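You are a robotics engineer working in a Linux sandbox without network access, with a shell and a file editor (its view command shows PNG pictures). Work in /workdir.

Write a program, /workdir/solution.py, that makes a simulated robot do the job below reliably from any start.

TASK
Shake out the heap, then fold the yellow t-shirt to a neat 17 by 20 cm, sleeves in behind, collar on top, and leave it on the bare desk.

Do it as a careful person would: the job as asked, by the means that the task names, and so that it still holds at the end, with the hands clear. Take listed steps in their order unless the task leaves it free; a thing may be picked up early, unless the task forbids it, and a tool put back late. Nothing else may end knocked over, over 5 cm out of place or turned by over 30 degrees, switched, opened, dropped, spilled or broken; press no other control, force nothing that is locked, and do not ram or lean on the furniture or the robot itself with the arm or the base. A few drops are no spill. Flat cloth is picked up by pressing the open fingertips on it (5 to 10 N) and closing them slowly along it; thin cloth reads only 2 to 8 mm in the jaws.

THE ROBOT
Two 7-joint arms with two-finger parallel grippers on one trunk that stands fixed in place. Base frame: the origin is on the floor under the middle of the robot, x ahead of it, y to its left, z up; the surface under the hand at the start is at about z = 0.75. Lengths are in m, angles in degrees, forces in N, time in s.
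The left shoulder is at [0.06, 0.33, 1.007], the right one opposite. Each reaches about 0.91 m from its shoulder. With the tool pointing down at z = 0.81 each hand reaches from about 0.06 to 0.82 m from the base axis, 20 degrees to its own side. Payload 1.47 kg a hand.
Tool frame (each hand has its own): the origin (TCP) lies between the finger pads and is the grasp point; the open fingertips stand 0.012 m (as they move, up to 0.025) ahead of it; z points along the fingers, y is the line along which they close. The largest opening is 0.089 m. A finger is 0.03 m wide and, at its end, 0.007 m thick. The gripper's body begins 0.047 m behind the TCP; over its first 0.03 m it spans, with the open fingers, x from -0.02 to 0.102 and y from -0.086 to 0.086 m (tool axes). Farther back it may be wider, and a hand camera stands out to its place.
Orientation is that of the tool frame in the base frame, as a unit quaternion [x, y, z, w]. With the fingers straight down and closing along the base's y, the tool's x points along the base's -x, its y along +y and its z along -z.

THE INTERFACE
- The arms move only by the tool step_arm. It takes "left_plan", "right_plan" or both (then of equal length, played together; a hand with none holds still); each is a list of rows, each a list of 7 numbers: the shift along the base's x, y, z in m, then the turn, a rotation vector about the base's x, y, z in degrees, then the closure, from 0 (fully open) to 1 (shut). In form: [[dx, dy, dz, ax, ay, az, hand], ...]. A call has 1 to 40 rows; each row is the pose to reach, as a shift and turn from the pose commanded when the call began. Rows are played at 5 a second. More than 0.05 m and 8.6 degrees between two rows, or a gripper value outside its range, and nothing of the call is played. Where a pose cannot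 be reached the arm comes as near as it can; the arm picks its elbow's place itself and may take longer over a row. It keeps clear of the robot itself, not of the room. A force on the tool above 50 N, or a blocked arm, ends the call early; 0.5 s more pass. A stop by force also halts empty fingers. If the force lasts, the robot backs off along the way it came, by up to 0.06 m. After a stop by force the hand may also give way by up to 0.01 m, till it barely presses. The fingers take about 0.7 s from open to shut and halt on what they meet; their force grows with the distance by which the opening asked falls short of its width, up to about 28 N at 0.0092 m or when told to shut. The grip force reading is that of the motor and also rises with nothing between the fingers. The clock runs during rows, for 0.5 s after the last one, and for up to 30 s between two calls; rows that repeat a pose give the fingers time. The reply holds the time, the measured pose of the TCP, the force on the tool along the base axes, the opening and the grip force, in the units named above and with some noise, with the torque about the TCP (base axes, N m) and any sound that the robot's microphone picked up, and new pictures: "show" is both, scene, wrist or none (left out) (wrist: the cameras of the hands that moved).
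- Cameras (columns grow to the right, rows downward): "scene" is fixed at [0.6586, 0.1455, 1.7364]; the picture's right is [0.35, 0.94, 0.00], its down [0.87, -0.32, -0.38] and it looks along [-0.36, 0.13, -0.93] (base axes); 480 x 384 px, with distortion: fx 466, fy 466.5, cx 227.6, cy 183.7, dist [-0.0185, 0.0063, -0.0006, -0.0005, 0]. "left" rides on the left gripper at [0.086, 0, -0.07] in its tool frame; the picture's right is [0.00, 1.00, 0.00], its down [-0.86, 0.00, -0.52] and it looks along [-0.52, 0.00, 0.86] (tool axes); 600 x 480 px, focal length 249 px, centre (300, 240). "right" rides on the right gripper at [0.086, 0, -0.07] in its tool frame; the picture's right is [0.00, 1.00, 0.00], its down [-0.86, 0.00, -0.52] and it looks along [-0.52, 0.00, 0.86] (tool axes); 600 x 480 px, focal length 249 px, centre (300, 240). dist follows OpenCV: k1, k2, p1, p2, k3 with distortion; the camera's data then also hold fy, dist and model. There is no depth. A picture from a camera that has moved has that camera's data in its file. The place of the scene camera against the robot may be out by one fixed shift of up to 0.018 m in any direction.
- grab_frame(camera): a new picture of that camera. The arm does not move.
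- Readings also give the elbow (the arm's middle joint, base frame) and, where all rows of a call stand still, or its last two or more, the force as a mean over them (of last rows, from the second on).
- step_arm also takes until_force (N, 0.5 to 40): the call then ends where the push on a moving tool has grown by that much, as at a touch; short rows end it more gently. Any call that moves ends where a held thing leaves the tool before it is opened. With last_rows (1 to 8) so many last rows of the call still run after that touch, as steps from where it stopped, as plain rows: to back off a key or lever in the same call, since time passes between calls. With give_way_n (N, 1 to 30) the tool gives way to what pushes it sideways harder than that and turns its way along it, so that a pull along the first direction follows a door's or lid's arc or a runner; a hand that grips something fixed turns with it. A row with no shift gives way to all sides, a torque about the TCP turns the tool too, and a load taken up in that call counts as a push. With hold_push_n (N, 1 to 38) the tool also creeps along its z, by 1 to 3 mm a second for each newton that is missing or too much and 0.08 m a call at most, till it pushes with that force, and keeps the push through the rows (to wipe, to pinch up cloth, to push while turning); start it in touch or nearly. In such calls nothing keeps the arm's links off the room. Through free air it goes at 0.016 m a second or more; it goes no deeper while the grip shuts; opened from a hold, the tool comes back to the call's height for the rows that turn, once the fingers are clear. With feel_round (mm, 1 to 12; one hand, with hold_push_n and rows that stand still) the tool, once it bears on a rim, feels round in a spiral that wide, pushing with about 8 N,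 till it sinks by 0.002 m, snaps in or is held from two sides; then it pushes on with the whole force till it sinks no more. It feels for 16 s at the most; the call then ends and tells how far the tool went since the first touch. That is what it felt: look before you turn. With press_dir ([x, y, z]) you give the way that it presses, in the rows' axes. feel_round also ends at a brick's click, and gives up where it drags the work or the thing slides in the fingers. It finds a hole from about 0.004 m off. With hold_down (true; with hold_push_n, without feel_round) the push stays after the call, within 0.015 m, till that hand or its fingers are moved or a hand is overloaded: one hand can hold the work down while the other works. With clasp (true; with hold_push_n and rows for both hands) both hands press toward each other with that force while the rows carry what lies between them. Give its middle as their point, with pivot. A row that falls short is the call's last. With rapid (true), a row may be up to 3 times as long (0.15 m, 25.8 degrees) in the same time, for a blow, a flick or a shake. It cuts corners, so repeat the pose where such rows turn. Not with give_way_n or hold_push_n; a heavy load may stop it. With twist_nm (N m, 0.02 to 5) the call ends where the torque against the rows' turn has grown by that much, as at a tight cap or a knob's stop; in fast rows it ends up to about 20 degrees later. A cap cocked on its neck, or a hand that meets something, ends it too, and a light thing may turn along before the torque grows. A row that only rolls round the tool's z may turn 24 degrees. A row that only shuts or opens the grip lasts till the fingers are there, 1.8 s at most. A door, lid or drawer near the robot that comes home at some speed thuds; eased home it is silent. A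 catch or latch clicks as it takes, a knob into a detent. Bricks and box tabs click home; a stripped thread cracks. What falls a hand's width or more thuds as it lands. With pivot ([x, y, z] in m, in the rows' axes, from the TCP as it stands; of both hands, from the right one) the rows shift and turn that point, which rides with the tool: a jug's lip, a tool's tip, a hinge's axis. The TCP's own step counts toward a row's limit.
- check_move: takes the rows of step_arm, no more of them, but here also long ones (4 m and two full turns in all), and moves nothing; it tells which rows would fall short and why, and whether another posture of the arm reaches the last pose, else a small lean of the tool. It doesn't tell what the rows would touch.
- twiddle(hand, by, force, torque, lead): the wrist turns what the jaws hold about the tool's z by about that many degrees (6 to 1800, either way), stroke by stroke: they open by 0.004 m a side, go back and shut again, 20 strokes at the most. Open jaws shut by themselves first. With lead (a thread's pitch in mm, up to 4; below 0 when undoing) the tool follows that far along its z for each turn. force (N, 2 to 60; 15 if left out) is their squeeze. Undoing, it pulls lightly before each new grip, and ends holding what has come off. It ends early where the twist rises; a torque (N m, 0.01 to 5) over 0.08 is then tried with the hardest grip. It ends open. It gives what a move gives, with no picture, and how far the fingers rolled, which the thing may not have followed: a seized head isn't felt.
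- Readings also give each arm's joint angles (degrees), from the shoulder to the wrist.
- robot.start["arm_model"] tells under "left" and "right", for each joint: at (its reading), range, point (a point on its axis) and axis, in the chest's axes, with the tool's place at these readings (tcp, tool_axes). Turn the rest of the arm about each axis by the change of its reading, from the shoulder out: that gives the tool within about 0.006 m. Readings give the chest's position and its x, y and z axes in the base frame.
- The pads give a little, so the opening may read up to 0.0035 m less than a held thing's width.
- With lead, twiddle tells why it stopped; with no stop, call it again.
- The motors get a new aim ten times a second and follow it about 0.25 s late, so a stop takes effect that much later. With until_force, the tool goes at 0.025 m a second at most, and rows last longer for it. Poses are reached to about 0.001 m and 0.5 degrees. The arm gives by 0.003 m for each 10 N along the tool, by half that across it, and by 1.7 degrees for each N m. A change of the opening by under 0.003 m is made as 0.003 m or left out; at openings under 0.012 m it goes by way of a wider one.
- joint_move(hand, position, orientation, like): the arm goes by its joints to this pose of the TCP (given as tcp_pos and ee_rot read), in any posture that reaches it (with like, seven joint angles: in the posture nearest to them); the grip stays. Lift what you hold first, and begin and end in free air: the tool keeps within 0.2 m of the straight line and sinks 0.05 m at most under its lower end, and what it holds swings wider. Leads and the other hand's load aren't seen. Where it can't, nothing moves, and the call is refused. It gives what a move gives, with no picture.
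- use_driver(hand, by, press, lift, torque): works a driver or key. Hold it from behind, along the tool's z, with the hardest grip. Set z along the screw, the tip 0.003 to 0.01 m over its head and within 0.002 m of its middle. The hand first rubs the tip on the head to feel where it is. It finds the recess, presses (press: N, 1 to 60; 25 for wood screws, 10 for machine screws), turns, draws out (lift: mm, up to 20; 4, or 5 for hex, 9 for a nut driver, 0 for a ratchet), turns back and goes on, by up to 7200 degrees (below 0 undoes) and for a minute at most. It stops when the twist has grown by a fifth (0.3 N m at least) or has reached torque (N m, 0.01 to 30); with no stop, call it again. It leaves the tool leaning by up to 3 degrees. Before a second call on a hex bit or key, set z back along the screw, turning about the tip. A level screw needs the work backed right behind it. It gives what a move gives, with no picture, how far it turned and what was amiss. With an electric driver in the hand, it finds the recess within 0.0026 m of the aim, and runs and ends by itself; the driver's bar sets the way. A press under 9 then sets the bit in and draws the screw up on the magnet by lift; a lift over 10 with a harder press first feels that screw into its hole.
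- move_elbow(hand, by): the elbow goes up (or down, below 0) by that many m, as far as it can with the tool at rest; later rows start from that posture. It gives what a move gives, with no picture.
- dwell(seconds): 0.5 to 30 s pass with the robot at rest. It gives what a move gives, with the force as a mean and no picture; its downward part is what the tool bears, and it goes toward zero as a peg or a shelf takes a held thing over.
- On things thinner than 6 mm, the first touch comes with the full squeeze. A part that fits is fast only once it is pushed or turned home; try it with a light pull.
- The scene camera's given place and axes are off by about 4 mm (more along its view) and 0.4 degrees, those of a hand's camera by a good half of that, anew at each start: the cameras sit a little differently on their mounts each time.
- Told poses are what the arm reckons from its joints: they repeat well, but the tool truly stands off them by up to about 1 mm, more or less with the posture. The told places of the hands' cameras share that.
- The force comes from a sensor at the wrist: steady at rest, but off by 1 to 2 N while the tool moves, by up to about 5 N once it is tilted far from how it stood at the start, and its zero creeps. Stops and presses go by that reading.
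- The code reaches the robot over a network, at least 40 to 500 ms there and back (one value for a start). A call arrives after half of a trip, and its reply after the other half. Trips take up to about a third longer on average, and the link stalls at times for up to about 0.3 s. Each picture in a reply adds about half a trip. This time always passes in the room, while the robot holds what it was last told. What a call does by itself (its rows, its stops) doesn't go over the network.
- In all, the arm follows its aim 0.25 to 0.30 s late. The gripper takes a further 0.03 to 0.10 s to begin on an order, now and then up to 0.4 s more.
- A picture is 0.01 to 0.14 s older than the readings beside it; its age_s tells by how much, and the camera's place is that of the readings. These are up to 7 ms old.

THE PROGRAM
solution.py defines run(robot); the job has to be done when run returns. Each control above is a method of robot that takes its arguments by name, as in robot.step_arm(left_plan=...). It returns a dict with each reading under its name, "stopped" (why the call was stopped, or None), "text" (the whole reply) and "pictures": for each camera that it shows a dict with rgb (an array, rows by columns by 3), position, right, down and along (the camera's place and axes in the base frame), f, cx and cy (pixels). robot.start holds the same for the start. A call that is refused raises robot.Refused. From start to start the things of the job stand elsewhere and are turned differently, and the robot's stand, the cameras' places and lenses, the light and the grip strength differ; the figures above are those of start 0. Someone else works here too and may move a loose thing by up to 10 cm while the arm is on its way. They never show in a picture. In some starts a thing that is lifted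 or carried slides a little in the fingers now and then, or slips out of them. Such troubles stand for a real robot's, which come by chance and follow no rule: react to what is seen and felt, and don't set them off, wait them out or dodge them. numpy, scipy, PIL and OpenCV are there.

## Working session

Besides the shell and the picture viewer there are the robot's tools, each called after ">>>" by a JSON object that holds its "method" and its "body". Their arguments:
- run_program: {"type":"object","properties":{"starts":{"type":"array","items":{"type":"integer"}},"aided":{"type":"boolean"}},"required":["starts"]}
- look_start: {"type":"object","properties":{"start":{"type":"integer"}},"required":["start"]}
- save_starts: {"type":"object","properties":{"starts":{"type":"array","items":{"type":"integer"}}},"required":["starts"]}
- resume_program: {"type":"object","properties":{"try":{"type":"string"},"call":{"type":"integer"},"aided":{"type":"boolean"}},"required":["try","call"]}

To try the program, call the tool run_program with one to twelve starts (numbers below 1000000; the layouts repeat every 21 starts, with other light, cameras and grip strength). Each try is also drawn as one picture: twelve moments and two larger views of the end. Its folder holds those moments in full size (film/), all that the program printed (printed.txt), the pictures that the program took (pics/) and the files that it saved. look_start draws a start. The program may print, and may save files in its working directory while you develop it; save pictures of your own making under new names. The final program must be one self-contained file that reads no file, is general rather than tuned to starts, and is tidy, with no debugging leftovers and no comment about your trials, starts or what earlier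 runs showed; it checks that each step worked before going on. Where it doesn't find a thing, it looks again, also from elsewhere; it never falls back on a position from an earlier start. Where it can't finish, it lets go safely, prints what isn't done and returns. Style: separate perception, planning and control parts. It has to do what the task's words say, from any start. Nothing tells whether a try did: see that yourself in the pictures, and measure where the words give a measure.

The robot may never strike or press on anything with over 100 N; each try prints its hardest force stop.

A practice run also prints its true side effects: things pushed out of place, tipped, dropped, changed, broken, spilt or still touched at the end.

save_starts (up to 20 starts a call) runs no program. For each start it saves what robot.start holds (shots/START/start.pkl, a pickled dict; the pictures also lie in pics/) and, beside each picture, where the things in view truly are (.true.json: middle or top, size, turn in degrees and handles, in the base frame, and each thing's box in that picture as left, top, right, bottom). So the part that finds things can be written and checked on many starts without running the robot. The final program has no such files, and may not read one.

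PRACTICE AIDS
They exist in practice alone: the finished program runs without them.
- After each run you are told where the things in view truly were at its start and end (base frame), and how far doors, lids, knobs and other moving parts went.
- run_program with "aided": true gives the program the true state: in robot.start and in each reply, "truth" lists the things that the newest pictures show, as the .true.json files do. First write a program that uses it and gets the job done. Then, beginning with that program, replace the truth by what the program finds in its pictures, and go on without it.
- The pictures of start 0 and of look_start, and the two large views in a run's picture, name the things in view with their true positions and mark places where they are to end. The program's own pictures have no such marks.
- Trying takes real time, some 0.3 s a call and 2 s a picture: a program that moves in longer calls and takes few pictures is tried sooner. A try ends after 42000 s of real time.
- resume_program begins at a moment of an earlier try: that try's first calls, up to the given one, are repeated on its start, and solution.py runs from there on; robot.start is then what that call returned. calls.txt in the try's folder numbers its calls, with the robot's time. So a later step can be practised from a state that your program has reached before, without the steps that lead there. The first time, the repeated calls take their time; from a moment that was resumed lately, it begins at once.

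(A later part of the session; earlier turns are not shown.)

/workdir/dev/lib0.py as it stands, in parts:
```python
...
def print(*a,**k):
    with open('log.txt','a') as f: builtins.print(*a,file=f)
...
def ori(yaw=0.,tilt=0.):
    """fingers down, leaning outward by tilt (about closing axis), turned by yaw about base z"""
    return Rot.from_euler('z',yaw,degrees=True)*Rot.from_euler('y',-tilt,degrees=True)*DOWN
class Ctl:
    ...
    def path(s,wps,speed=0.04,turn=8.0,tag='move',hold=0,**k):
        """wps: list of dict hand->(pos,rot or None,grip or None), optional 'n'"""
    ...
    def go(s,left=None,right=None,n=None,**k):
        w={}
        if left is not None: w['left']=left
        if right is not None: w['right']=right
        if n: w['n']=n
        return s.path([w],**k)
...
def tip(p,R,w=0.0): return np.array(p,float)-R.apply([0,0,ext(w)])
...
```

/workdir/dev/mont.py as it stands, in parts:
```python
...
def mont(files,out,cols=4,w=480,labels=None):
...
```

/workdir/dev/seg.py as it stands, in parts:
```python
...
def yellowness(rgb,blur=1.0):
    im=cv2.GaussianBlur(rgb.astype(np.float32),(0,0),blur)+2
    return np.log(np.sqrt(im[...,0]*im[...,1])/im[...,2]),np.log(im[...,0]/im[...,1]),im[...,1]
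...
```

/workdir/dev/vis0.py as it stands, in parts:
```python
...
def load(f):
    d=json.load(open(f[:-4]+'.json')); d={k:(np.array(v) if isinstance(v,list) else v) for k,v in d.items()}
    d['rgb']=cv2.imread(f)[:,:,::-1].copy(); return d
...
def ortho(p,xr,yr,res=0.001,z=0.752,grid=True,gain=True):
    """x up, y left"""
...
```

```bash
cd /workdir; cat > dev/t_s.py <<'E'
import sys,glob; sys.path.insert(0,'dev')
from vis0 import *; from seg import *; from mont import mont
ims=[]
for s in [211, 253, 295, 337, 379, 421]:
    d=f'runs/008_start{s}'
    fs=[f for f in sorted(glob.glob(d+'/pics/*left.png')) if abs(json.load(open(f[:-4]+'.json'))['position'][1]-0.15)<0.01]
    im=ortho(load(fs[0]),(0.28,0.75),(-0.2,0.54),0.002,grid=False,gain=False)
    sm,rg,g=yellowness(im[:,:,::-1])
    ims+= [np.clip(im*(235/np.percentile(im,99.5)),0,255).astype(np.uint8),cv2.applyColorMap(np.clip((sm-0.2)*200,0,255).astype(np.uint8),cv2.COLORMAP_TURBO),cv2.applyColorMap(np.clip((rg)*600,0,255).astype(np.uint8),cv2.COLORMAP_TURBO)]
mont(ims,'dev/m1.png',3,370)
E
python3 dev/t_s.py
```

```text
(no output)
```

View /workdir/dev/m1.png

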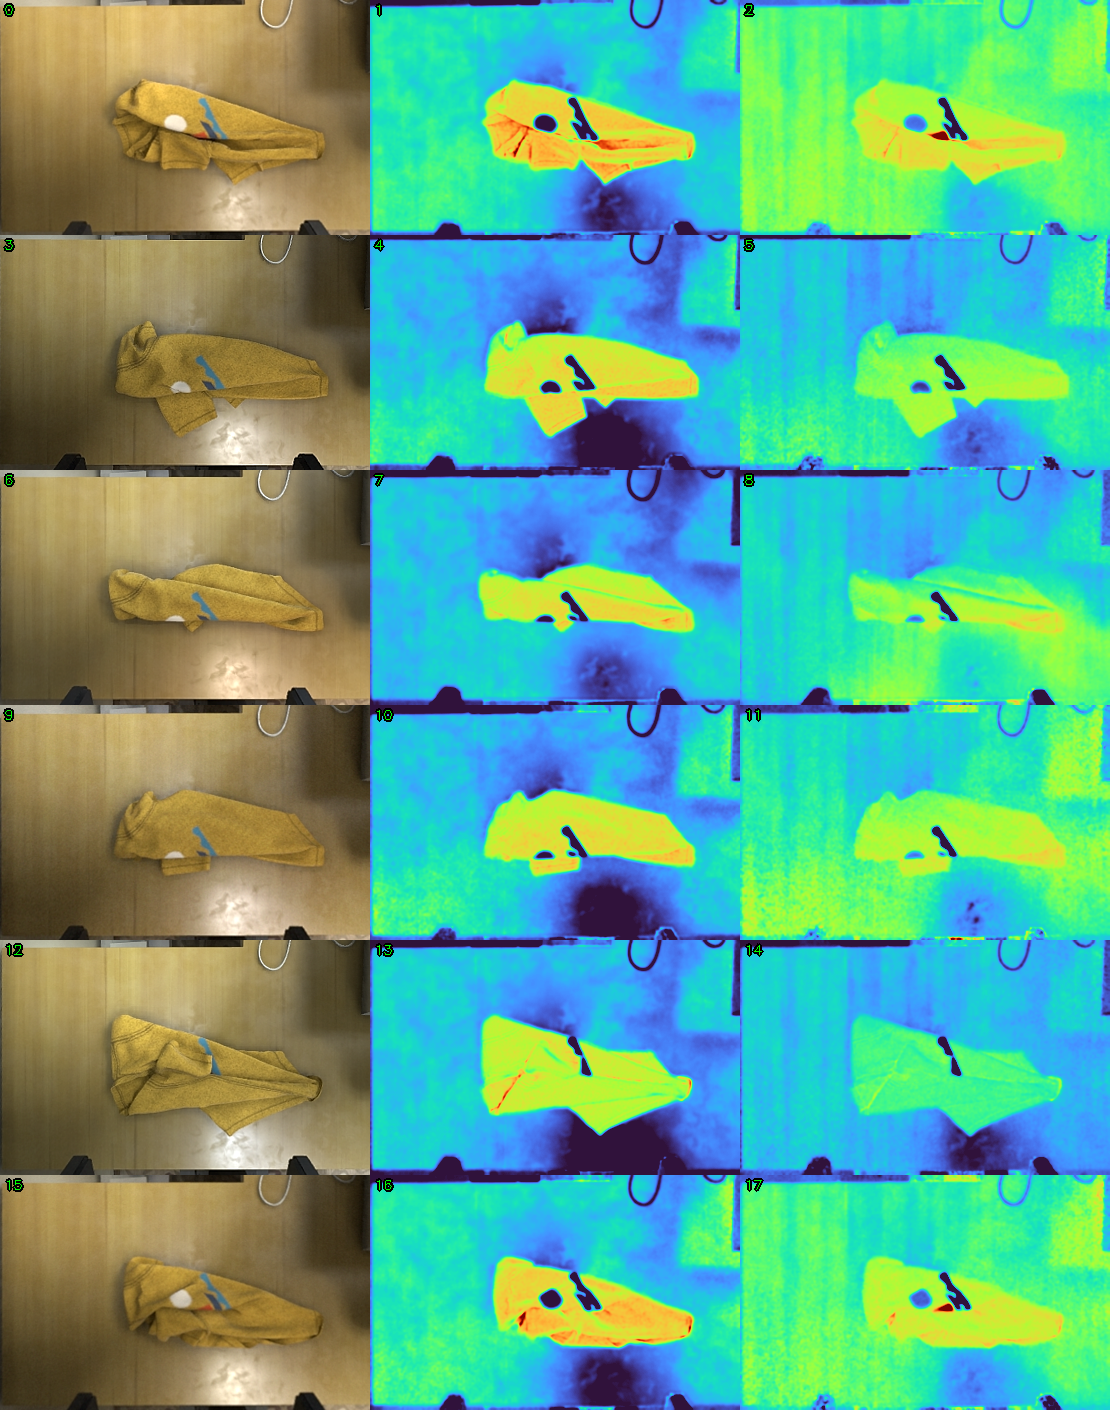

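```bash
cd /workdir; python3 - <<'E'
import pickle,json,glob
for n in range(20):
    st=pickle.load(open(f'shots/{n}/start.pkl','rb'))
    T={}
    for f in glob.glob(f'shots/{n}/pics/*.true.json'):
        for t in json.load(open(f))['things']: T[t['name']]=t
    d=T['bare desk']['top']; sh=T.get('yellow t-shirt',{}).get('centre')
    print(n,d[:2],T['bare desk']['yaw'],'heap',sh and sh[:2],'L',st['left_tcp_pos'],'wallgap %.2f'%(d[1]+.63-st['left_tcp_pos'][1]),[round(x) for x in st['left_joint angles']],'R',st['right_tcp_pos'],[round(x) for x in st['right_joint angles']], [k for k in T if k not in('bare desk','yellow t-shirt','white box','thick USB cable')])
E
```

```text
0 [0.515, 0.094] -90.0 heap [0.451, 0.559] L [0.3449, 0.4736, 0.9817] wallgap 0.25 [-48, -32, 18, 142, 10, 69, 144] R [0.4565, 0.0719, 1.0533] [41, 18, 6, 80, -2, 82, -134] []
1 [0.515, -0.106] -90.0 heap [0.47, 0.403] L [0.4671, 0.3322, 1.0475] wallgap 0.19 [-57, -22, 48, 118, 17, 78, 165] R [0.4998, -0.0924, 1.0019] [7, 5, 22, 106, -2, 70, -150] []
2 [0.515, -0.106] -90.0 heap [0.391, 0.417] L [0.4139, 0.2065, 1.0634] wallgap 0.32 [51, -23, -26, 121, -10, 80, -151] R [0.5242, -0.0922, 1.0015] [3, 10, 26, 100, -4, 71, -150] ['battery charger plug']
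3 [0.665, -0.156] -90.0 heap [0.607, 0.289] L [0.4318, 0.1663, 0.9954] wallgap 0.31 [50, -14, -24, 126, -6, 67, -151] R [0.368, -0.1342, 1.0854] [58, -24, -20, 119, -8, 84, -140] []
4 [0.665, -0.156] -90.0 heap [0.593, 0.358] L [0.4218, 0.1902, 1.0257] wallgap 0.28 [29, -18, -7, 125, -2, 72, -157] R [0.4228, -0.1874, 1.0421] [66, -23, -37, 122, -14, 77, -146] []
5 [0.465, 0.244] -90.0 heap [0.403, 0.718] L [0.3913, 0.4482, 1.0649] wallgap 0.43 [-59, -30, 31, 124, 15, 82, 146] R [0.4563, 0.0773, 1.0176] [42, 18, 5, 85, -2, 76, -133] ['blue towel']
6 [0.665, -0.156] -90.0 heap [0.632, 0.345] L [0.4322, 0.1666, 1.013] wallgap 0.31 [51, -15, -24, 124, -7, 70, -151] R [0.3722, -0.1216, 1.0696] [56, -21, -19, 120, -7, 80, -140] []
7 [0.615, 0.094] -90.0 heap [0.559, 0.542] L [0.4182, 0.4661, 1.0567] wallgap 0.26 [-42, -20, 18, 121, 6, 78, 154] R [0.4624, -0.0119, 0.9962] [29, 7, 10, 103, -1, 69, -141] []
8 [0.415, 0.194] -90.0 heap [0.302, 0.694] L [0.3607, 0.5576, 1.0898] wallgap 0.27 [-44, -20, 5, 116, 2, 83, 141] R [0.4623, 0.018, 1.0114] [33, 11, 9, 96, -2, 73, -138] ['camera base', 'blue towel', 'battery charger plug', 'thick USB cable USB-A plug']
9 [0.665, -0.156] -90.0 heap [0.591, 0.274] L [0.4379, 0.1497, 1.032] wallgap 0.32 [49, -12, -21, 118, -5, 73, -150] R [0.5834, -0.266, 0.9854] [-55, 29, 76, 100, -29, 75, -153] ['blue towel']
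10 [0.715, -0.106] -90.0 heap [0.648, 0.309] L [0.4211, 0.1919, 1.0447] wallgap 0.33 [39, -19, -15, 122, -5, 76, -154] R [0.4338, -0.1622, 1.0572] [85, -24, -50, 116, -18, 80, -140] []
11 [0.515, 0.294] -90.0 heap [0.434, 0.712] L [0.3439, 0.5214, 1.0835] wallgap 0.40 [-50, -27, 12, 123, 6, 84, 140] R [0.3871, 0.059, 1.0615] [46, 6, 4, 94, 0, 80, -130] ['blue towel']
12 [0.665, -0.156] -90.0 heap [0.629, 0.338] L [0.4394, 0.1439, 0.9858] wallgap 0.33 [47, -10, -19, 124, -4, 66, -151] R [0.4402, -0.1425, 1.018] [66, -13, -36, 119, -8, 71, -147] []
13 [0.565, 0.144] -90.0 heap [0.518, 0.594] L [0.3689, 0.5302, 1.0897] wallgap 0.24 [-40, -21, 6, 118, 2, 83, 145] R [0.463, 0.0022, 1.0731] [31, 9, 10, 89, -2, 82, -139] []
14 [0.515, -0.006] -90.0 heap [0.468, 0.454] L [0.4082, 0.4293, 1.0756] wallgap 0.19 [-63, -30, 36, 121, 17, 84, 147] R [0.5157, 0.0093, 0.9906] [22, 19, 18, 89, -6, 72, -139] ['battery charger plug']
15 [0.565, -0.056] -90.0 heap [0.534, 0.439] L [0.4556, 0.2845, 1.0036] wallgap 0.29 [54, -21, -42, 126, -14, 70, -161] R [0.4539, -0.09, 0.9912] [26, -2, 6, 116, 0, 67, -149] []
16 [0.565, -0.056] -90.0 heap [0.508, 0.388] L [0.3956, 0.2399, 1.0625] wallgap 0.33 [36, -27, -16, 126, -7, 80, -158] R [0.4482, -0.1125, 1.0039] [32, -6, -3, 117, 0, 68, -150] []
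17 [0.665, -0.056] -90.0 heap [0.616, 0.407] L [0.4492, 0.2859, 0.9922] wallgap 0.29 [54, -22, -42, 129, -16, 69, -160] R [0.5342, -0.0808, 1.0462] [-12, 15, 46, 90, -11, 79, -145] []
18 [0.565, -0.106] -90.0 heap [0.55, 0.36] L [0.3982, 0.235, 1.0893] wallgap 0.29 [52, -28, -27, 120, -12, 86, -152] R [0.4386, -0.1496, 1.0164] [83, -19, -51, 120, -15, 72, -141] []
19 [0.665, -0.156] -90.0 heap [0.629, 0.359] L [0.4694, 0.2538, 1.0166] wallgap 0.22 [28, -12, -16, 121, -4, 71, -166] R [0.4274, -0.1773, 1.0332] [66, -20, -37, 122, -13, 75, -146] []
```

```bash
mkdir -p /workdir/src; cd /workdir; cat > src/a_head.py <<'E'
"""Shake out a heaped t-shirt and fold it on the desk, sleeves behind, collar on top."""
from collections import namedtuple

import cv2
import numpy as np
from scipy import ndimage, optimize
from scipy.spatial.transform import Rotation

HANDS = ('left', 'right')
SIDE = {'left': 1, 'right': -1}
DESK_Z = 0.75
UP = np.array([0.0, 0.0, 1.0])


class Setback(Exception):
    """A step did not work; the job goes on from a new look at the desk."""


def unit(v):
    v = np.asarray(v, float)
    return v / (np.linalg.norm(v) + 1e-12)


def heading(v):
    return float(np.degrees(np.arctan2(v[1], v[0])))


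def direction(degrees):
    return np.array([np.cos(np.radians(degrees)), np.sin(np.radians(degrees))])


def left_of(v):
    return np.array([-v[1], v[0]])


def above(xy, height):
    return np.array([xy[0], xy[1], DESK_Z + height])


def other(hand):
    return 'right' if hand == 'left' else 'left'
E
cat > src/d_ctl.py <<'E'


# ---------------------------------------------------------------- control

FINGER = 0.024          # fingertips ahead of the TCP while the jaws are half shut
FULL_OPENING = 0.089
OPEN, SHUT = 0.0, 1.0


class Pose(namedtuple('Pose', 'tip yaw tilt')):
    """Fingertip place; the hand's camera faces yaw and its fingers lean that way by tilt."""

    @property
    def rotation(self):
        return Rotation.from_euler('xyz', [180, -self.tilt, self.yaw], degrees=True)

    @property
    def tcp(self):
        return self.tip - self.rotation.apply([0, 0, FINGER])

    def shifted(self, by):
        return self._replace(tip=self.tip + by)

    def toward(self, goal, share):
        return Pose(*(a + (b - a) * share for a, b in zip(self, goal)))


class ArmModel:
    """Finds the joint angles that reach a pose with the elbow up."""

    ELBOW_UP = np.radians([0, 0, 0, 100, 0, 80, 0])

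    def __init__(self, start, hand):
        model, chest = start['arm_model'][hand], np.array(start['chest position'])
        self.at = np.radians(model['at'])
        self.limits = np.radians(model['range'])
        self.points = np.array(model['point']) + chest
        self.axes = np.array([unit(axis) for axis in model['axis']])
        self.tcp = np.array(model['tcp']) + chest
        self.tool = Rotation.from_matrix(np.array(model['tool_axes']).T).as_matrix()

    def forward(self, angles):
        turns = Rotation.from_rotvec(self.axes * (angles - self.at)[:, None]).as_matrix()
        turn, shift, points, axes = np.eye(3), np.zeros(3), [], []
        for point, axis, step in zip(self.points, self.axes, turns):
            points.append(turn @ point + shift)
            axes.append(turn @ axis)
            shift = turn @ (point - step @ point) + shift
            turn = turn @ step
        return turn @ self.tcp + shift, turn @ self.tool, np.array(points), np.array(axes)

    def posture(self, pose):
        angles, goal, goal_turn = self.ELBOW_UP.copy(), pose.tcp, pose.rotation.as_matrix()
        for _ in range(40):
            tcp, turn, points, axes = self.forward(angles)
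            error = np.r_[goal - tcp, 0.3 * Rotation.from_matrix(goal_turn @ turn.T).as_rotvec()]
            jacobian = np.vstack([np.cross(axes, tcp - points).T, 0.3 * axes.T])
            inverse = jacobian.T @ np.linalg.inv(jacobian @ jacobian.T + 1e-4 * np.eye(6))
            upright = -0.3 * angles[2] * np.eye(7)[2]
            step = inverse @ error + (np.eye(7) - inverse @ jacobian) @ upright
            angles = np.clip(angles + step * min(1, 0.4 / (np.abs(step).max() + 1e-9)), *self.limits.T)
        return np.degrees(angles)


class Hands:
    """Both arms: smooth moves between poses, pinching, letting go."""

    def __init__(self, robot):
        self.robot = robot
        self.reading = robot.start
        self.models = {h: ArmModel(robot.start, h) for h in HANDS}
        self.grip = {h: SHUT if self.width(h) < 0.015 else OPEN for h in HANDS}

    def width(self, hand):
        return self.reading[hand + '_gripper_width']

    def force(self, hand):
        return np.array(self.reading[hand + '_wrist_force'])

    def pose(self, hand):
        turn = Rotation.from_quat(self.reading[hand + '_ee_rot'])
        closing, fingers = turn.apply([0, 1, 0]), turn.apply([0, 0, 1])
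        ahead = unit(left_of(closing))
        tilt = np.degrees(np.arctan2(fingers[:2] @ ahead, -fingers[2]))
        return Pose(self.reading[hand + '_tcp_pos'] + FINGER * fingers, heading(ahead), tilt)

    def holds(self, hand):
        return self.grip[hand] == SHUT and self.width(hand) > 0.0005

    def picture(self, hand):
        return self.robot.grab_frame(camera=hand)['pictures'][hand]

    def _row(self, hand, pose, grip):
        shift = pose.tcp - self.reading[hand + '_tcp_pos']
        turn = pose.rotation * Rotation.from_quat(self.reading[hand + '_ee_rot']).inv()
        return [float(v) for v in (*shift, *turn.as_rotvec(degrees=True), grip)]

    def step(self, plans, **options):
        self.reading = self.robot.step_arm(**{h + '_plan': rows for h, rows in plans.items()}, **options)
        for hand, rows in plans.items():
            self.grip[hand] = rows[-1][6]
        return self.reading['stopped']

    def move(self, *waypoints, grip=None, stride=0.04, rapid=False, **options):
        """Goes through waypoints ({hand: Pose}); raises Setback if it is stopped or falls short."""
        here = {h: self.pose(h) for h in HANDS if any(h in w for w in waypoints)}
        grips = {h: self.grip[h] if grip is None else grip for h in here}
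        turn_stride, track = (22 if rapid else 7.5), []
        for waypoint in waypoints:
            there = {**here, **waypoint}
            rows = max(max(np.linalg.norm(there[h].tcp - here[h].tcp) / stride,
                           np.hypot(there[h].yaw - here[h].yaw, there[h].tilt - here[h].tilt) / turn_stride)
                       for h in here)
            rows = max(1, int(np.ceil(rows)))
            track += [{h: here[h].toward(there[h], i / rows) for h in here} for i in range(1, rows + 1)]
            here = there
        for first in range(0, len(track), 40):
            part = track[first:first + 40]
            stopped = self.step({h: [self._row(h, row[h], grips[h]) for row in part] for h in here},
                                rapid=rapid, **options)
            if 'until_force' in options:
                return stopped
            missed = max(np.linalg.norm(self.pose(h).tip - part[-1][h].tip) for h in here)
            if stopped or missed > 0.02:
                raise Setback(stopped or 'a pose was out of reach')
        return None

    def straighten(self, hand, pose):
        """Takes the arm by its joints to the elbow-up posture at a pose in free air."""
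        self.reading = self.robot.joint_move(
            hand=hand, position=pose.tcp.tolist(), orientation=pose.rotation.as_quat().tolist(),
            like=self.models[hand].posture(pose).tolist())

    def raise_straight(self, height):
        """Takes both hands straight up to a height over the desk, whichever way they are turned."""
        rise = {h: max(0.0, DESK_Z + height - self.pose(h).tip[2]) for h in HANDS}
        rows = int(np.ceil(max(rise.values()) / 0.04))
        if rows:
            self.step({h: [[0, 0, rise[h] * i / rows, 0, 0, 0, self.grip[h]] for i in range(1, rows + 1)]
                       for h in HANDS})
E
cat > dev/devhook.py <<'E'
import time,os,pickle,traceback,builtins,numpy as np
T0=time.time()
def log(*a):
    with open('log.txt','a') as f: builtins.print(*a,file=f)
def startno(): return int(os.getcwd().split('start')[-1].split('_')[0])
def runno(): return int(os.path.basename(os.getcwd()).split('_')[0])
class Spy:
    """wraps robot, logs every call"""
    def __init__(s,r): s._r=r; s.start=r.start; s.Refused=r.Refused; s.truth={}; s.n=0; s._see(r.start)
    def _see(s,r):
        for t in r.get('truth') or []: s.truth[t['name']]=t
    @property
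    def shirt(s): return s.truth.get('yellow t-shirt')
    def __getattr__(s,k):
        f=getattr(s._r,k)
        def g(**kw):
            r=f(**kw); s.n+=1; s._see(r)
            who=[x.name for x in traceback.extract_stack()[:-1] if x.filename.endswith('solution.py') or 'exp' in x.filename]
            if 'left_tcp_pos' in r and k!='grab_frame':
                log(f"#{s.n} [{time.time()-T0:.0f}] t={r['time_s']} {'/'.join(who[-4:-1])}",*[f"{h[0]}:{r[h+'_tcp_pos']} F{r[h+'_wrist_force']} w{r[h+'_gripper_width']} g{r[h+'_grip_force']} q{[round(x) for x in r[h+'_joint angles']]}" for h in ('left','right') if h+'_plan' in kw or kw.get('hand')==h])
                ex=[l for l in r['text'].split('\n') if l.strip() and not l.startswith(('left_','right_','chest','time_s','left joints','right joints'))]
                if ex: log('   TEXT',[e[:300] for e in ex])
            else:
                log(f"#{s.n} {k} {kw.get('camera')}",{k:v for k,v in (s.shirt or {}).items() if k in('own_corners','neck','lies_open','top_z')} if r.get('truth') else '')
            return r
        return g
def guard(f,robot):
    try: f(Spy(robot))
    except Exception: log(traceback.format_exc()); builtins.print('EXC',traceback.format_exc().strip().split('\n')[-1][:150])
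E
cat > dev/exp9.py <<'E'


import sys; sys.path.insert(0,'/workdir/dev')
from devhook import *
def job(robot):
    H=Hands(robot)
    H.raise_straight(0.36)
    y=min(H.pose('left').tip[1],0.4)-0.04
    H.straighten('right',Pose(np.array([0.36,-0.33,1.12]),10,15))
    H.straighten('left',Pose(np.array([0.45,y,1.2]),0,20))
    H.picture('left')
    H.move({'left':Pose(np.array([0.50,y-0.2,1.2]),0,20)})
    H.picture('left')
def run(robot): guard(job,robot)
E
cat src/a_head.py src/d_ctl.py dev/exp9.py > solution.py; python3 - <<'E'
import sys; sys.path.insert(0,'/workdir'); sys.path.insert(0,'/workdir/dev')
from solution import *; import lib0,pickle
p=Pose(np.array([.4,.2,1.]),30,20); print((p.rotation*lib0.ori(30,20).inv()).magnitude())
class R: start=pickle.load(open('/workdir/shots/1/start.pkl','rb'))
H=Hands(R); print(H.pose('left')); H.reading=dict(H.reading,left_ee_rot=p.rotation.as_quat(),left_tcp_pos=p.tcp.tolist()); print(H.pose('left'), H.models['left'].posture(p))
E
```

```text
1.4707345337585277e-16
Pose(tip=array([0.4670999 , 0.332248  , 1.02350005]), yaw=-179.77081695834292, tilt=np.float64(-0.0002291828888652388))
Pose(tip=array([0.4, 0.2, 1. ]), yaw=29.999999999999996, tilt=np.float64(19.999999999981586)) [ 31.31347775 -31.82291791   0.58279563 140.83707944 -19.49569637
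  62.64609457  69.58925244]
```

>>> {"method": "run_program", "body": {"starts": [0,3,5,7,8,10,11,13,14,15,17,20], "aided": true}}

```text
start 0: the program ran to its end; ended at 14 s after 6 calls; force stops 0; side effects: none; picture: runs/009_start0/film.png
truly, at the start (base frame, m): bare desk top [0.515, 0.094, 0.75], turned -90.0 degrees; yellow t-shirt middle [0.451, 0.559, 0.784], its own corners (two of the hem, then the upper outer ends) [[0.359, 0.514, 0.753], [0.451, 0.524, 0.751], [0.529, 0.497, 0.754], [0.404, 0.649, 0.751]], the middle of its top edge [0.539, 0.612, 0.761], 23% lying open; white box middle [0.712, -0.15, 0.825], turned -93.0 degrees
truly, at the end (base frame, m): bare desk top [0.515, 0.094, 0.75], turned -90.0 degrees; yellow t-shirt middle [0.451, 0.559, 0.784], its own corners (two of the hem, then the upper outer ends) [[0.359, 0.514, 0.753], [0.451, 0.524, 0.751], [0.529, 0.497, 0.754], [0.404, 0.649, 0.751]], the middle of its top edge [0.539, 0.612, 0.761], 23% lying open; blue towel middle [0.437, -0.412, 0.771], its own corners [[0.443, -0.367, 0.753], [0.511, -0.479, 0.753], [0.442, -0.53, 0.758], [0.334, -0.327, 0.754]], 29% lying open

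start 3: the program ran to its end; ended at 13 s after 6 calls; force stops 0; side effects: none; picture: runs/009_start3/film.png
truly, at the start (base frame, m): bare desk top [0.665, -0.156, 0.75], turned -90.0 degrees; yellow t-shirt middle [0.607, 0.289, 0.784], its own corners (two of the hem, then the upper outer ends) [[0.506, 0.296, 0.753], [0.59, 0.259, 0.751], [0.645, 0.197, 0.754], [0.611, 0.391, 0.751]], the middle of its top edge [0.71, 0.293, 0.761], 23% lying open
truly, at the end (base frame, m): bare desk top [0.665, -0.156, 0.75], turned -90.0 degrees; yellow t-shirt middle [0.607, 0.289, 0.784], its own corners (two of the hem, then the upper outer ends) [[0.506, 0.296, 0.753], [0.59, 0.259, 0.751], [0.645, 0.197, 0.754], [0.611, 0.391, 0.751]], the middle of its top edge [0.71, 0.293, 0.761], 23% lying open

start 5: the program ran to its end; ended at 12 s after 6 calls; force stops 0; side effects: none; picture: runs/009_start5/film.png
truly, at the start (base frame, m): bare desk top [0.465, 0.244, 0.75], turned -90.0 degrees; yellow t-shirt middle [0.403, 0.718, 0.784], its own corners (two of the hem, then the upper outer ends) [[0.315, 0.668, 0.753], [0.406, 0.683, 0.751], [0.485, 0.661, 0.754], [0.351, 0.805, 0.751]], the middle of its top edge [0.488, 0.777, 0.761], 23% lying open; white box middle [0.662, 0.0, 0.825], turned -93.0 degrees; blue towel middle [0.387, -0.262, 0.771], its own corners [[0.393, -0.217, 0.753], [0.461, -0.329, 0.753], [0.392, -0.38, 0.758], [0.284, -0.177, 0.754]], 29% lying open; thick USB cable middle [0.77, 0.216, 0.759]
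truly, at the end (base frame, m): bare desk top [0.465, 0.244, 0.75], turned -90.0 degrees; yellow t-shirt middle [0.403, 0.718, 0.784], its own corners (two of the hem, then the upper outer ends) [[0.315, 0.668, 0.753], [0.406, 0.683, 0.751], [0.485, 0.661, 0.754], [0.351, 0.805, 0.751]], the middle of its top edge [0.488, 0.777, 0.761], 23% lying open; blue towel middle [0.387, -0.262, 0.771], its own corners [[0.393, -0.217, 0.753], [0.461, -0.329, 0.753], [0.392, -0.38, 0.758], [0.284, -0.177, 0.754]], 29% lying open

start 7: the program ran to its end; ended at 12 s after 6 calls; force stops 0; side effects: none; picture: runs/009_start7/film.png
truly, at the start (base frame, m): bare desk top [0.615, 0.094, 0.75], turned -90.0 degrees; yellow t-shirt middle [0.559, 0.542, 0.784], its own corners (two of the hem, then the upper outer ends) [[0.473, 0.488, 0.753], [0.563, 0.507, 0.751], [0.643, 0.489, 0.754], [0.503, 0.626, 0.751]], the middle of its top edge [0.641, 0.604, 0.761], 23% lying open; white box middle [0.812, -0.15, 0.825], turned -93.0 degrees
truly, at the end (base frame, m): bare desk top [0.615, 0.094, 0.75], turned -90.0 degrees; yellow t-shirt middle [0.559, 0.542, 0.784], its own corners (two of the hem, then the upper outer ends) [[0.473, 0.488, 0.753], [0.563, 0.507, 0.751], [0.643, 0.489, 0.754], [0.503, 0.626, 0.751]], the middle of its top edge [0.641, 0.604, 0.761], 23% lying open; blue towel middle [0.537, -0.412, 0.771], its own corners [[0.543, -0.367, 0.753], [0.611, -0.479, 0.753], [0.542, -0.53, 0.758], [0.434, -0.327, 0.754]], 29% lying open

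start 8: the program ran to its end; ended at 14 s after 6 calls; force stops 0; side effects: none; picture: runs/009_start8/film.png
truly, at the start (base frame, m): bare desk top [0.415, 0.194, 0.75], turned -90.0 degrees; yellow t-shirt middle [0.302, 0.694, 0.784], its own corners (two of the hem, then the upper outer ends) [[0.204, 0.666, 0.753], [0.296, 0.659, 0.751], [0.368, 0.62, 0.754], [0.272, 0.791, 0.751]], the middle of its top edge [0.398, 0.731, 0.761], 23% lying open; white box middle [0.612, -0.05, 0.825], turned -93.0 degrees; thick USB cable middle [0.72, 0.166, 0.759]; camera base middle [0.784, 0.055, 0.76], turned -128.0 degrees; blue towel middle [0.337, -0.312, 0.771], its own corners [[0.343, -0.267, 0.753], [0.411, -0.379, 0.753], [0.342, -0.43, 0.758], [0.234, -0.227, 0.754]], 29% lying open; battery charger plug middle [0.789, 0.149, 0.755], turned 100.0 degrees; thick USB cable USB-A plug middle [0.836, 0.11, 0.784], turned -45.0 degrees
truly, at the end (base frame, m): bare desk top [0.415, 0.194, 0.75], turned -90.0 degrees; yellow t-shirt middle [0.302, 0.694, 0.784], its own corners (two of the hem, then the upper outer ends) [[0.204, 0.666, 0.753], [0.296, 0.659, 0.751], [0.368, 0.62, 0.754], [0.272, 0.791, 0.751]], the middle of its top edge [0.398, 0.731, 0.761], 23% lying open; blue towel middle [0.337, -0.312, 0.771], its own corners [[0.343, -0.267, 0.753], [0.411, -0.379, 0.753], [0.342, -0.43, 0.758], [0.234, -0.227, 0.754]], 29% lying open

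start 10: the program ran to its end; ended at 13 s after 6 calls; force stops 0; side effects: none; picture: runs/009_start10/film.png
truly, at the start (base frame, m): bare desk top [0.715, -0.106, 0.75], turned -90.0 degrees; yellow t-shirt middle [0.648, 0.309, 0.784], its own corners (two of the hem, then the upper outer ends) [[0.547, 0.292, 0.753], [0.638, 0.275, 0.751], [0.705, 0.228, 0.754], [0.628, 0.409, 0.751]], the middle of its top edge [0.747, 0.336, 0.761], 23% lying open
truly, at the end (base frame, m): bare desk top [0.715, -0.106, 0.75], turned -90.0 degrees; yellow t-shirt middle [0.648, 0.309, 0.784], its own corners (two of the hem, then the upper outer ends) [[0.547, 0.292, 0.753], [0.638, 0.275, 0.751], [0.705, 0.228, 0.754], [0.628, 0.409, 0.751]], the middle of its top edge [0.747, 0.336, 0.761], 23% lying open

start 11: the program ran to its end; ended at 11 s after 6 calls; force stops 0; side effects: none; picture: runs/009_start11/film.png
truly, at the start (base frame, m): bare desk top [0.515, 0.294, 0.75], turned -90.0 degrees; yellow t-shirt middle [0.434, 0.712, 0.784], its own corners (two of the hem, then the upper outer ends) [[0.35, 0.654, 0.753], [0.439, 0.677, 0.751], [0.52, 0.663, 0.754], [0.374, 0.794, 0.751]], the middle of its top edge [0.513, 0.778, 0.761], 23% lying open; blue towel middle [0.437, -0.212, 0.771], its own corners [[0.443, -0.167, 0.753], [0.511, -0.279, 0.753], [0.442, -0.33, 0.758], [0.334, -0.127, 0.754]], 29% lying open; white box middle [0.713, 0.05, 0.825], turned -93.0 degrees
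truly, at the end (base frame, m): bare desk top [0.515, 0.294, 0.75], turned -90.0 degrees; yellow t-shirt middle [0.434, 0.712, 0.784], its own corners (two of the hem, then the upper outer ends) [[0.35, 0.654, 0.753], [0.439, 0.677, 0.751], [0.52, 0.663, 0.754], [0.374, 0.794, 0.751]], the middle of its top edge [0.513, 0.778, 0.761], 23% lying open; blue towel middle [0.437, -0.212, 0.771], its own corners [[0.443, -0.167, 0.753], [0.511, -0.279, 0.753], [0.442, -0.33, 0.758], [0.334, -0.127, 0.754]], 29% lying open

start 13: the program ran to its end; ended at 12 s after 6 calls; force stops 0; side effects: none; picture: runs/009_start13/film.png
truly, at the start (base frame, m): bare desk top [0.565, 0.144, 0.75], turned -90.0 degrees; yellow t-shirt middle [0.518, 0.594, 0.784], its own corners (two of the hem, then the upper outer ends) [[0.417, 0.602, 0.753], [0.5, 0.563, 0.751], [0.554, 0.5, 0.754], [0.525, 0.695, 0.751]], the middle of its top edge [0.621, 0.594, 0.761], 23% lying open; white box middle [0.762, -0.1, 0.825], turned -93.0 degrees
truly, at the end (base frame, m): bare desk top [0.565, 0.144, 0.75], turned -90.0 degrees; yellow t-shirt middle [0.518, 0.594, 0.784], its own corners (two of the hem, then the upper outer ends) [[0.417, 0.602, 0.753], [0.5, 0.563, 0.751], [0.554, 0.5, 0.754], [0.525, 0.695, 0.751]], the middle of its top edge [0.621, 0.594, 0.761], 23% lying open; blue towel middle [0.487, -0.362, 0.771], its own corners [[0.493, -0.317, 0.753], [0.561, -0.429, 0.753], [0.492, -0.48, 0.758], [0.384, -0.277, 0.754]], 29% lying open

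start 14: the program ran to its end; ended at 11 s after 6 calls; force stops 0; side effects: none; picture: runs/009_start14/film.png
truly, at the start (base frame, m): bare desk top [0.515, -0.006, 0.75], turned -90.0 degrees; yellow t-shirt middle [0.468, 0.454, 0.784], its own corners (two of the hem, then the upper outer ends) [[0.376, 0.409, 0.753], [0.468, 0.419, 0.751], [0.546, 0.392, 0.754], [0.421, 0.544, 0.751]], the middle of its top edge [0.556, 0.508, 0.761], 23% lying open; thick USB cable middle [0.82, -0.034, 0.759]; white box middle [0.712, -0.25, 0.825], turned -93.0 degrees; battery charger plug middle [0.889, -0.051, 0.755], turned 100.0 degrees
truly, at the end (base frame, m): bare desk top [0.515, -0.006, 0.75], turned -90.0 degrees; yellow t-shirt middle [0.468, 0.454, 0.784], its own corners (two of the hem, then the upper outer ends) [[0.376, 0.409, 0.753], [0.468, 0.419, 0.751], [0.546, 0.392, 0.754], [0.421, 0.544, 0.751]], the middle of its top edge [0.556, 0.508, 0.761], 23% lying open; blue towel middle [0.437, -0.512, 0.771], its own corners [[0.443, -0.467, 0.753], [0.511, -0.579, 0.753], [0.442, -0.63, 0.758], [0.334, -0.427, 0.754]], 29% lying open

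start 15: the program ran to its end; ended at 12 s after 6 calls; force stops 0; side effects: none; picture: runs/009_start15/film.png
truly, at the start (base frame, m): bare desk top [0.565, -0.056, 0.75], turned -90.0 degrees; yellow t-shirt middle [0.534, 0.439, 0.784], its own corners (two of the hem, then the upper outer ends) [[0.432, 0.436, 0.753], [0.52, 0.407, 0.751], [0.58, 0.35, 0.754], [0.529, 0.54, 0.751]], the middle of its top edge [0.637, 0.451, 0.761], 23% lying open; white box middle [0.762, -0.3, 0.825], turned -93.0 degrees
truly, at the end (base frame, m): bare desk top [0.565, -0.056, 0.75], turned -90.0 degrees; yellow t-shirt middle [0.534, 0.439, 0.784], its own corners (two of the hem, then the upper outer ends) [[0.432, 0.436, 0.753], [0.52, 0.407, 0.751], [0.58, 0.35, 0.754], [0.529, 0.54, 0.751]], the middle of its top edge [0.637, 0.451, 0.761], 23% lying open

start 17: the program ran to its end; ended at 12 s after 6 calls; force stops 0; side effects: none; picture: runs/009_start17/film.png
truly, at the start (base frame, m): bare desk top [0.665, -0.056, 0.75], turned -90.0 degrees; yellow t-shirt middle [0.616, 0.407, 0.784], its own corners (two of the hem, then the upper outer ends) [[0.524, 0.363, 0.753], [0.616, 0.371, 0.751], [0.693, 0.344, 0.754], [0.57, 0.498, 0.751]], the middle of its top edge [0.705, 0.459, 0.761], 23% lying open
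truly, at the end (base frame, m): bare desk top [0.665, -0.056, 0.75], turned -90.0 degrees; yellow t-shirt middle [0.616, 0.407, 0.784], its own corners (two of the hem, then the upper outer ends) [[0.524, 0.363, 0.753], [0.616, 0.371, 0.751], [0.693, 0.344, 0.754], [0.57, 0.498, 0.751]], the middle of its top edge [0.705, 0.459, 0.761], 23% lying open

start 20: the program ran to its end; ended at 12 s after 6 calls; force stops 0; side effects: none; picture: runs/009_start20/film.png
truly, at the start (base frame, m): bare desk top [0.665, -0.156, 0.75], turned -90.0 degrees; yellow t-shirt middle [0.638, 0.347, 0.784], its own corners (two of the hem, then the upper outer ends) [[0.537, 0.331, 0.753], [0.628, 0.313, 0.751], [0.695, 0.266, 0.754], [0.619, 0.447, 0.751]], the middle of its top edge [0.738, 0.373, 0.761], 23% lying open
truly, at the end (base frame, m): bare desk top [0.665, -0.156, 0.75], turned -90.0 degrees; yellow t-shirt middle [0.638, 0.347, 0.784], its own corners (two of the hem, then the upper outer ends) [[0.537, 0.331, 0.753], [0.628, 0.313, 0.751], [0.695, 0.266, 0.754], [0.619, 0.447, 0.751]], the middle of its top edge [0.738, 0.373, 0.761], 23% lying open
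```

```bash
cd /workdir; cat > dev/t_s.py <<'E'
import sys,glob; sys.path.insert(0,'dev')
from vis0 import *; from seg import *; from mont import mont
ims=[];L=[]
for s in [0,3,8,10,11,14]:
    d=f'runs/009_start{s}'
    f=sorted(glob.glob(d+'/pics/*left.png'))[1]
    im=ortho(load(f),(0.1,1.1),(-0.55,1.05),0.003,grid=False,gain=False)
    sm,rg,g=yellowness(im[:,:,::-1])
    ims+= [np.clip(im*(235/np.percentile(im,99.5)),0,255).astype(np.uint8),cv2.applyColorMap(np.clip((sm)*180,0,255).astype(np.uint8),cv2.COLORMAP_TURBO)];L+=[str(s),'']
mont(ims,'dev/m1.png',4,480,L)
E
python3 dev/t_s.py
```

```text
(no output)
```

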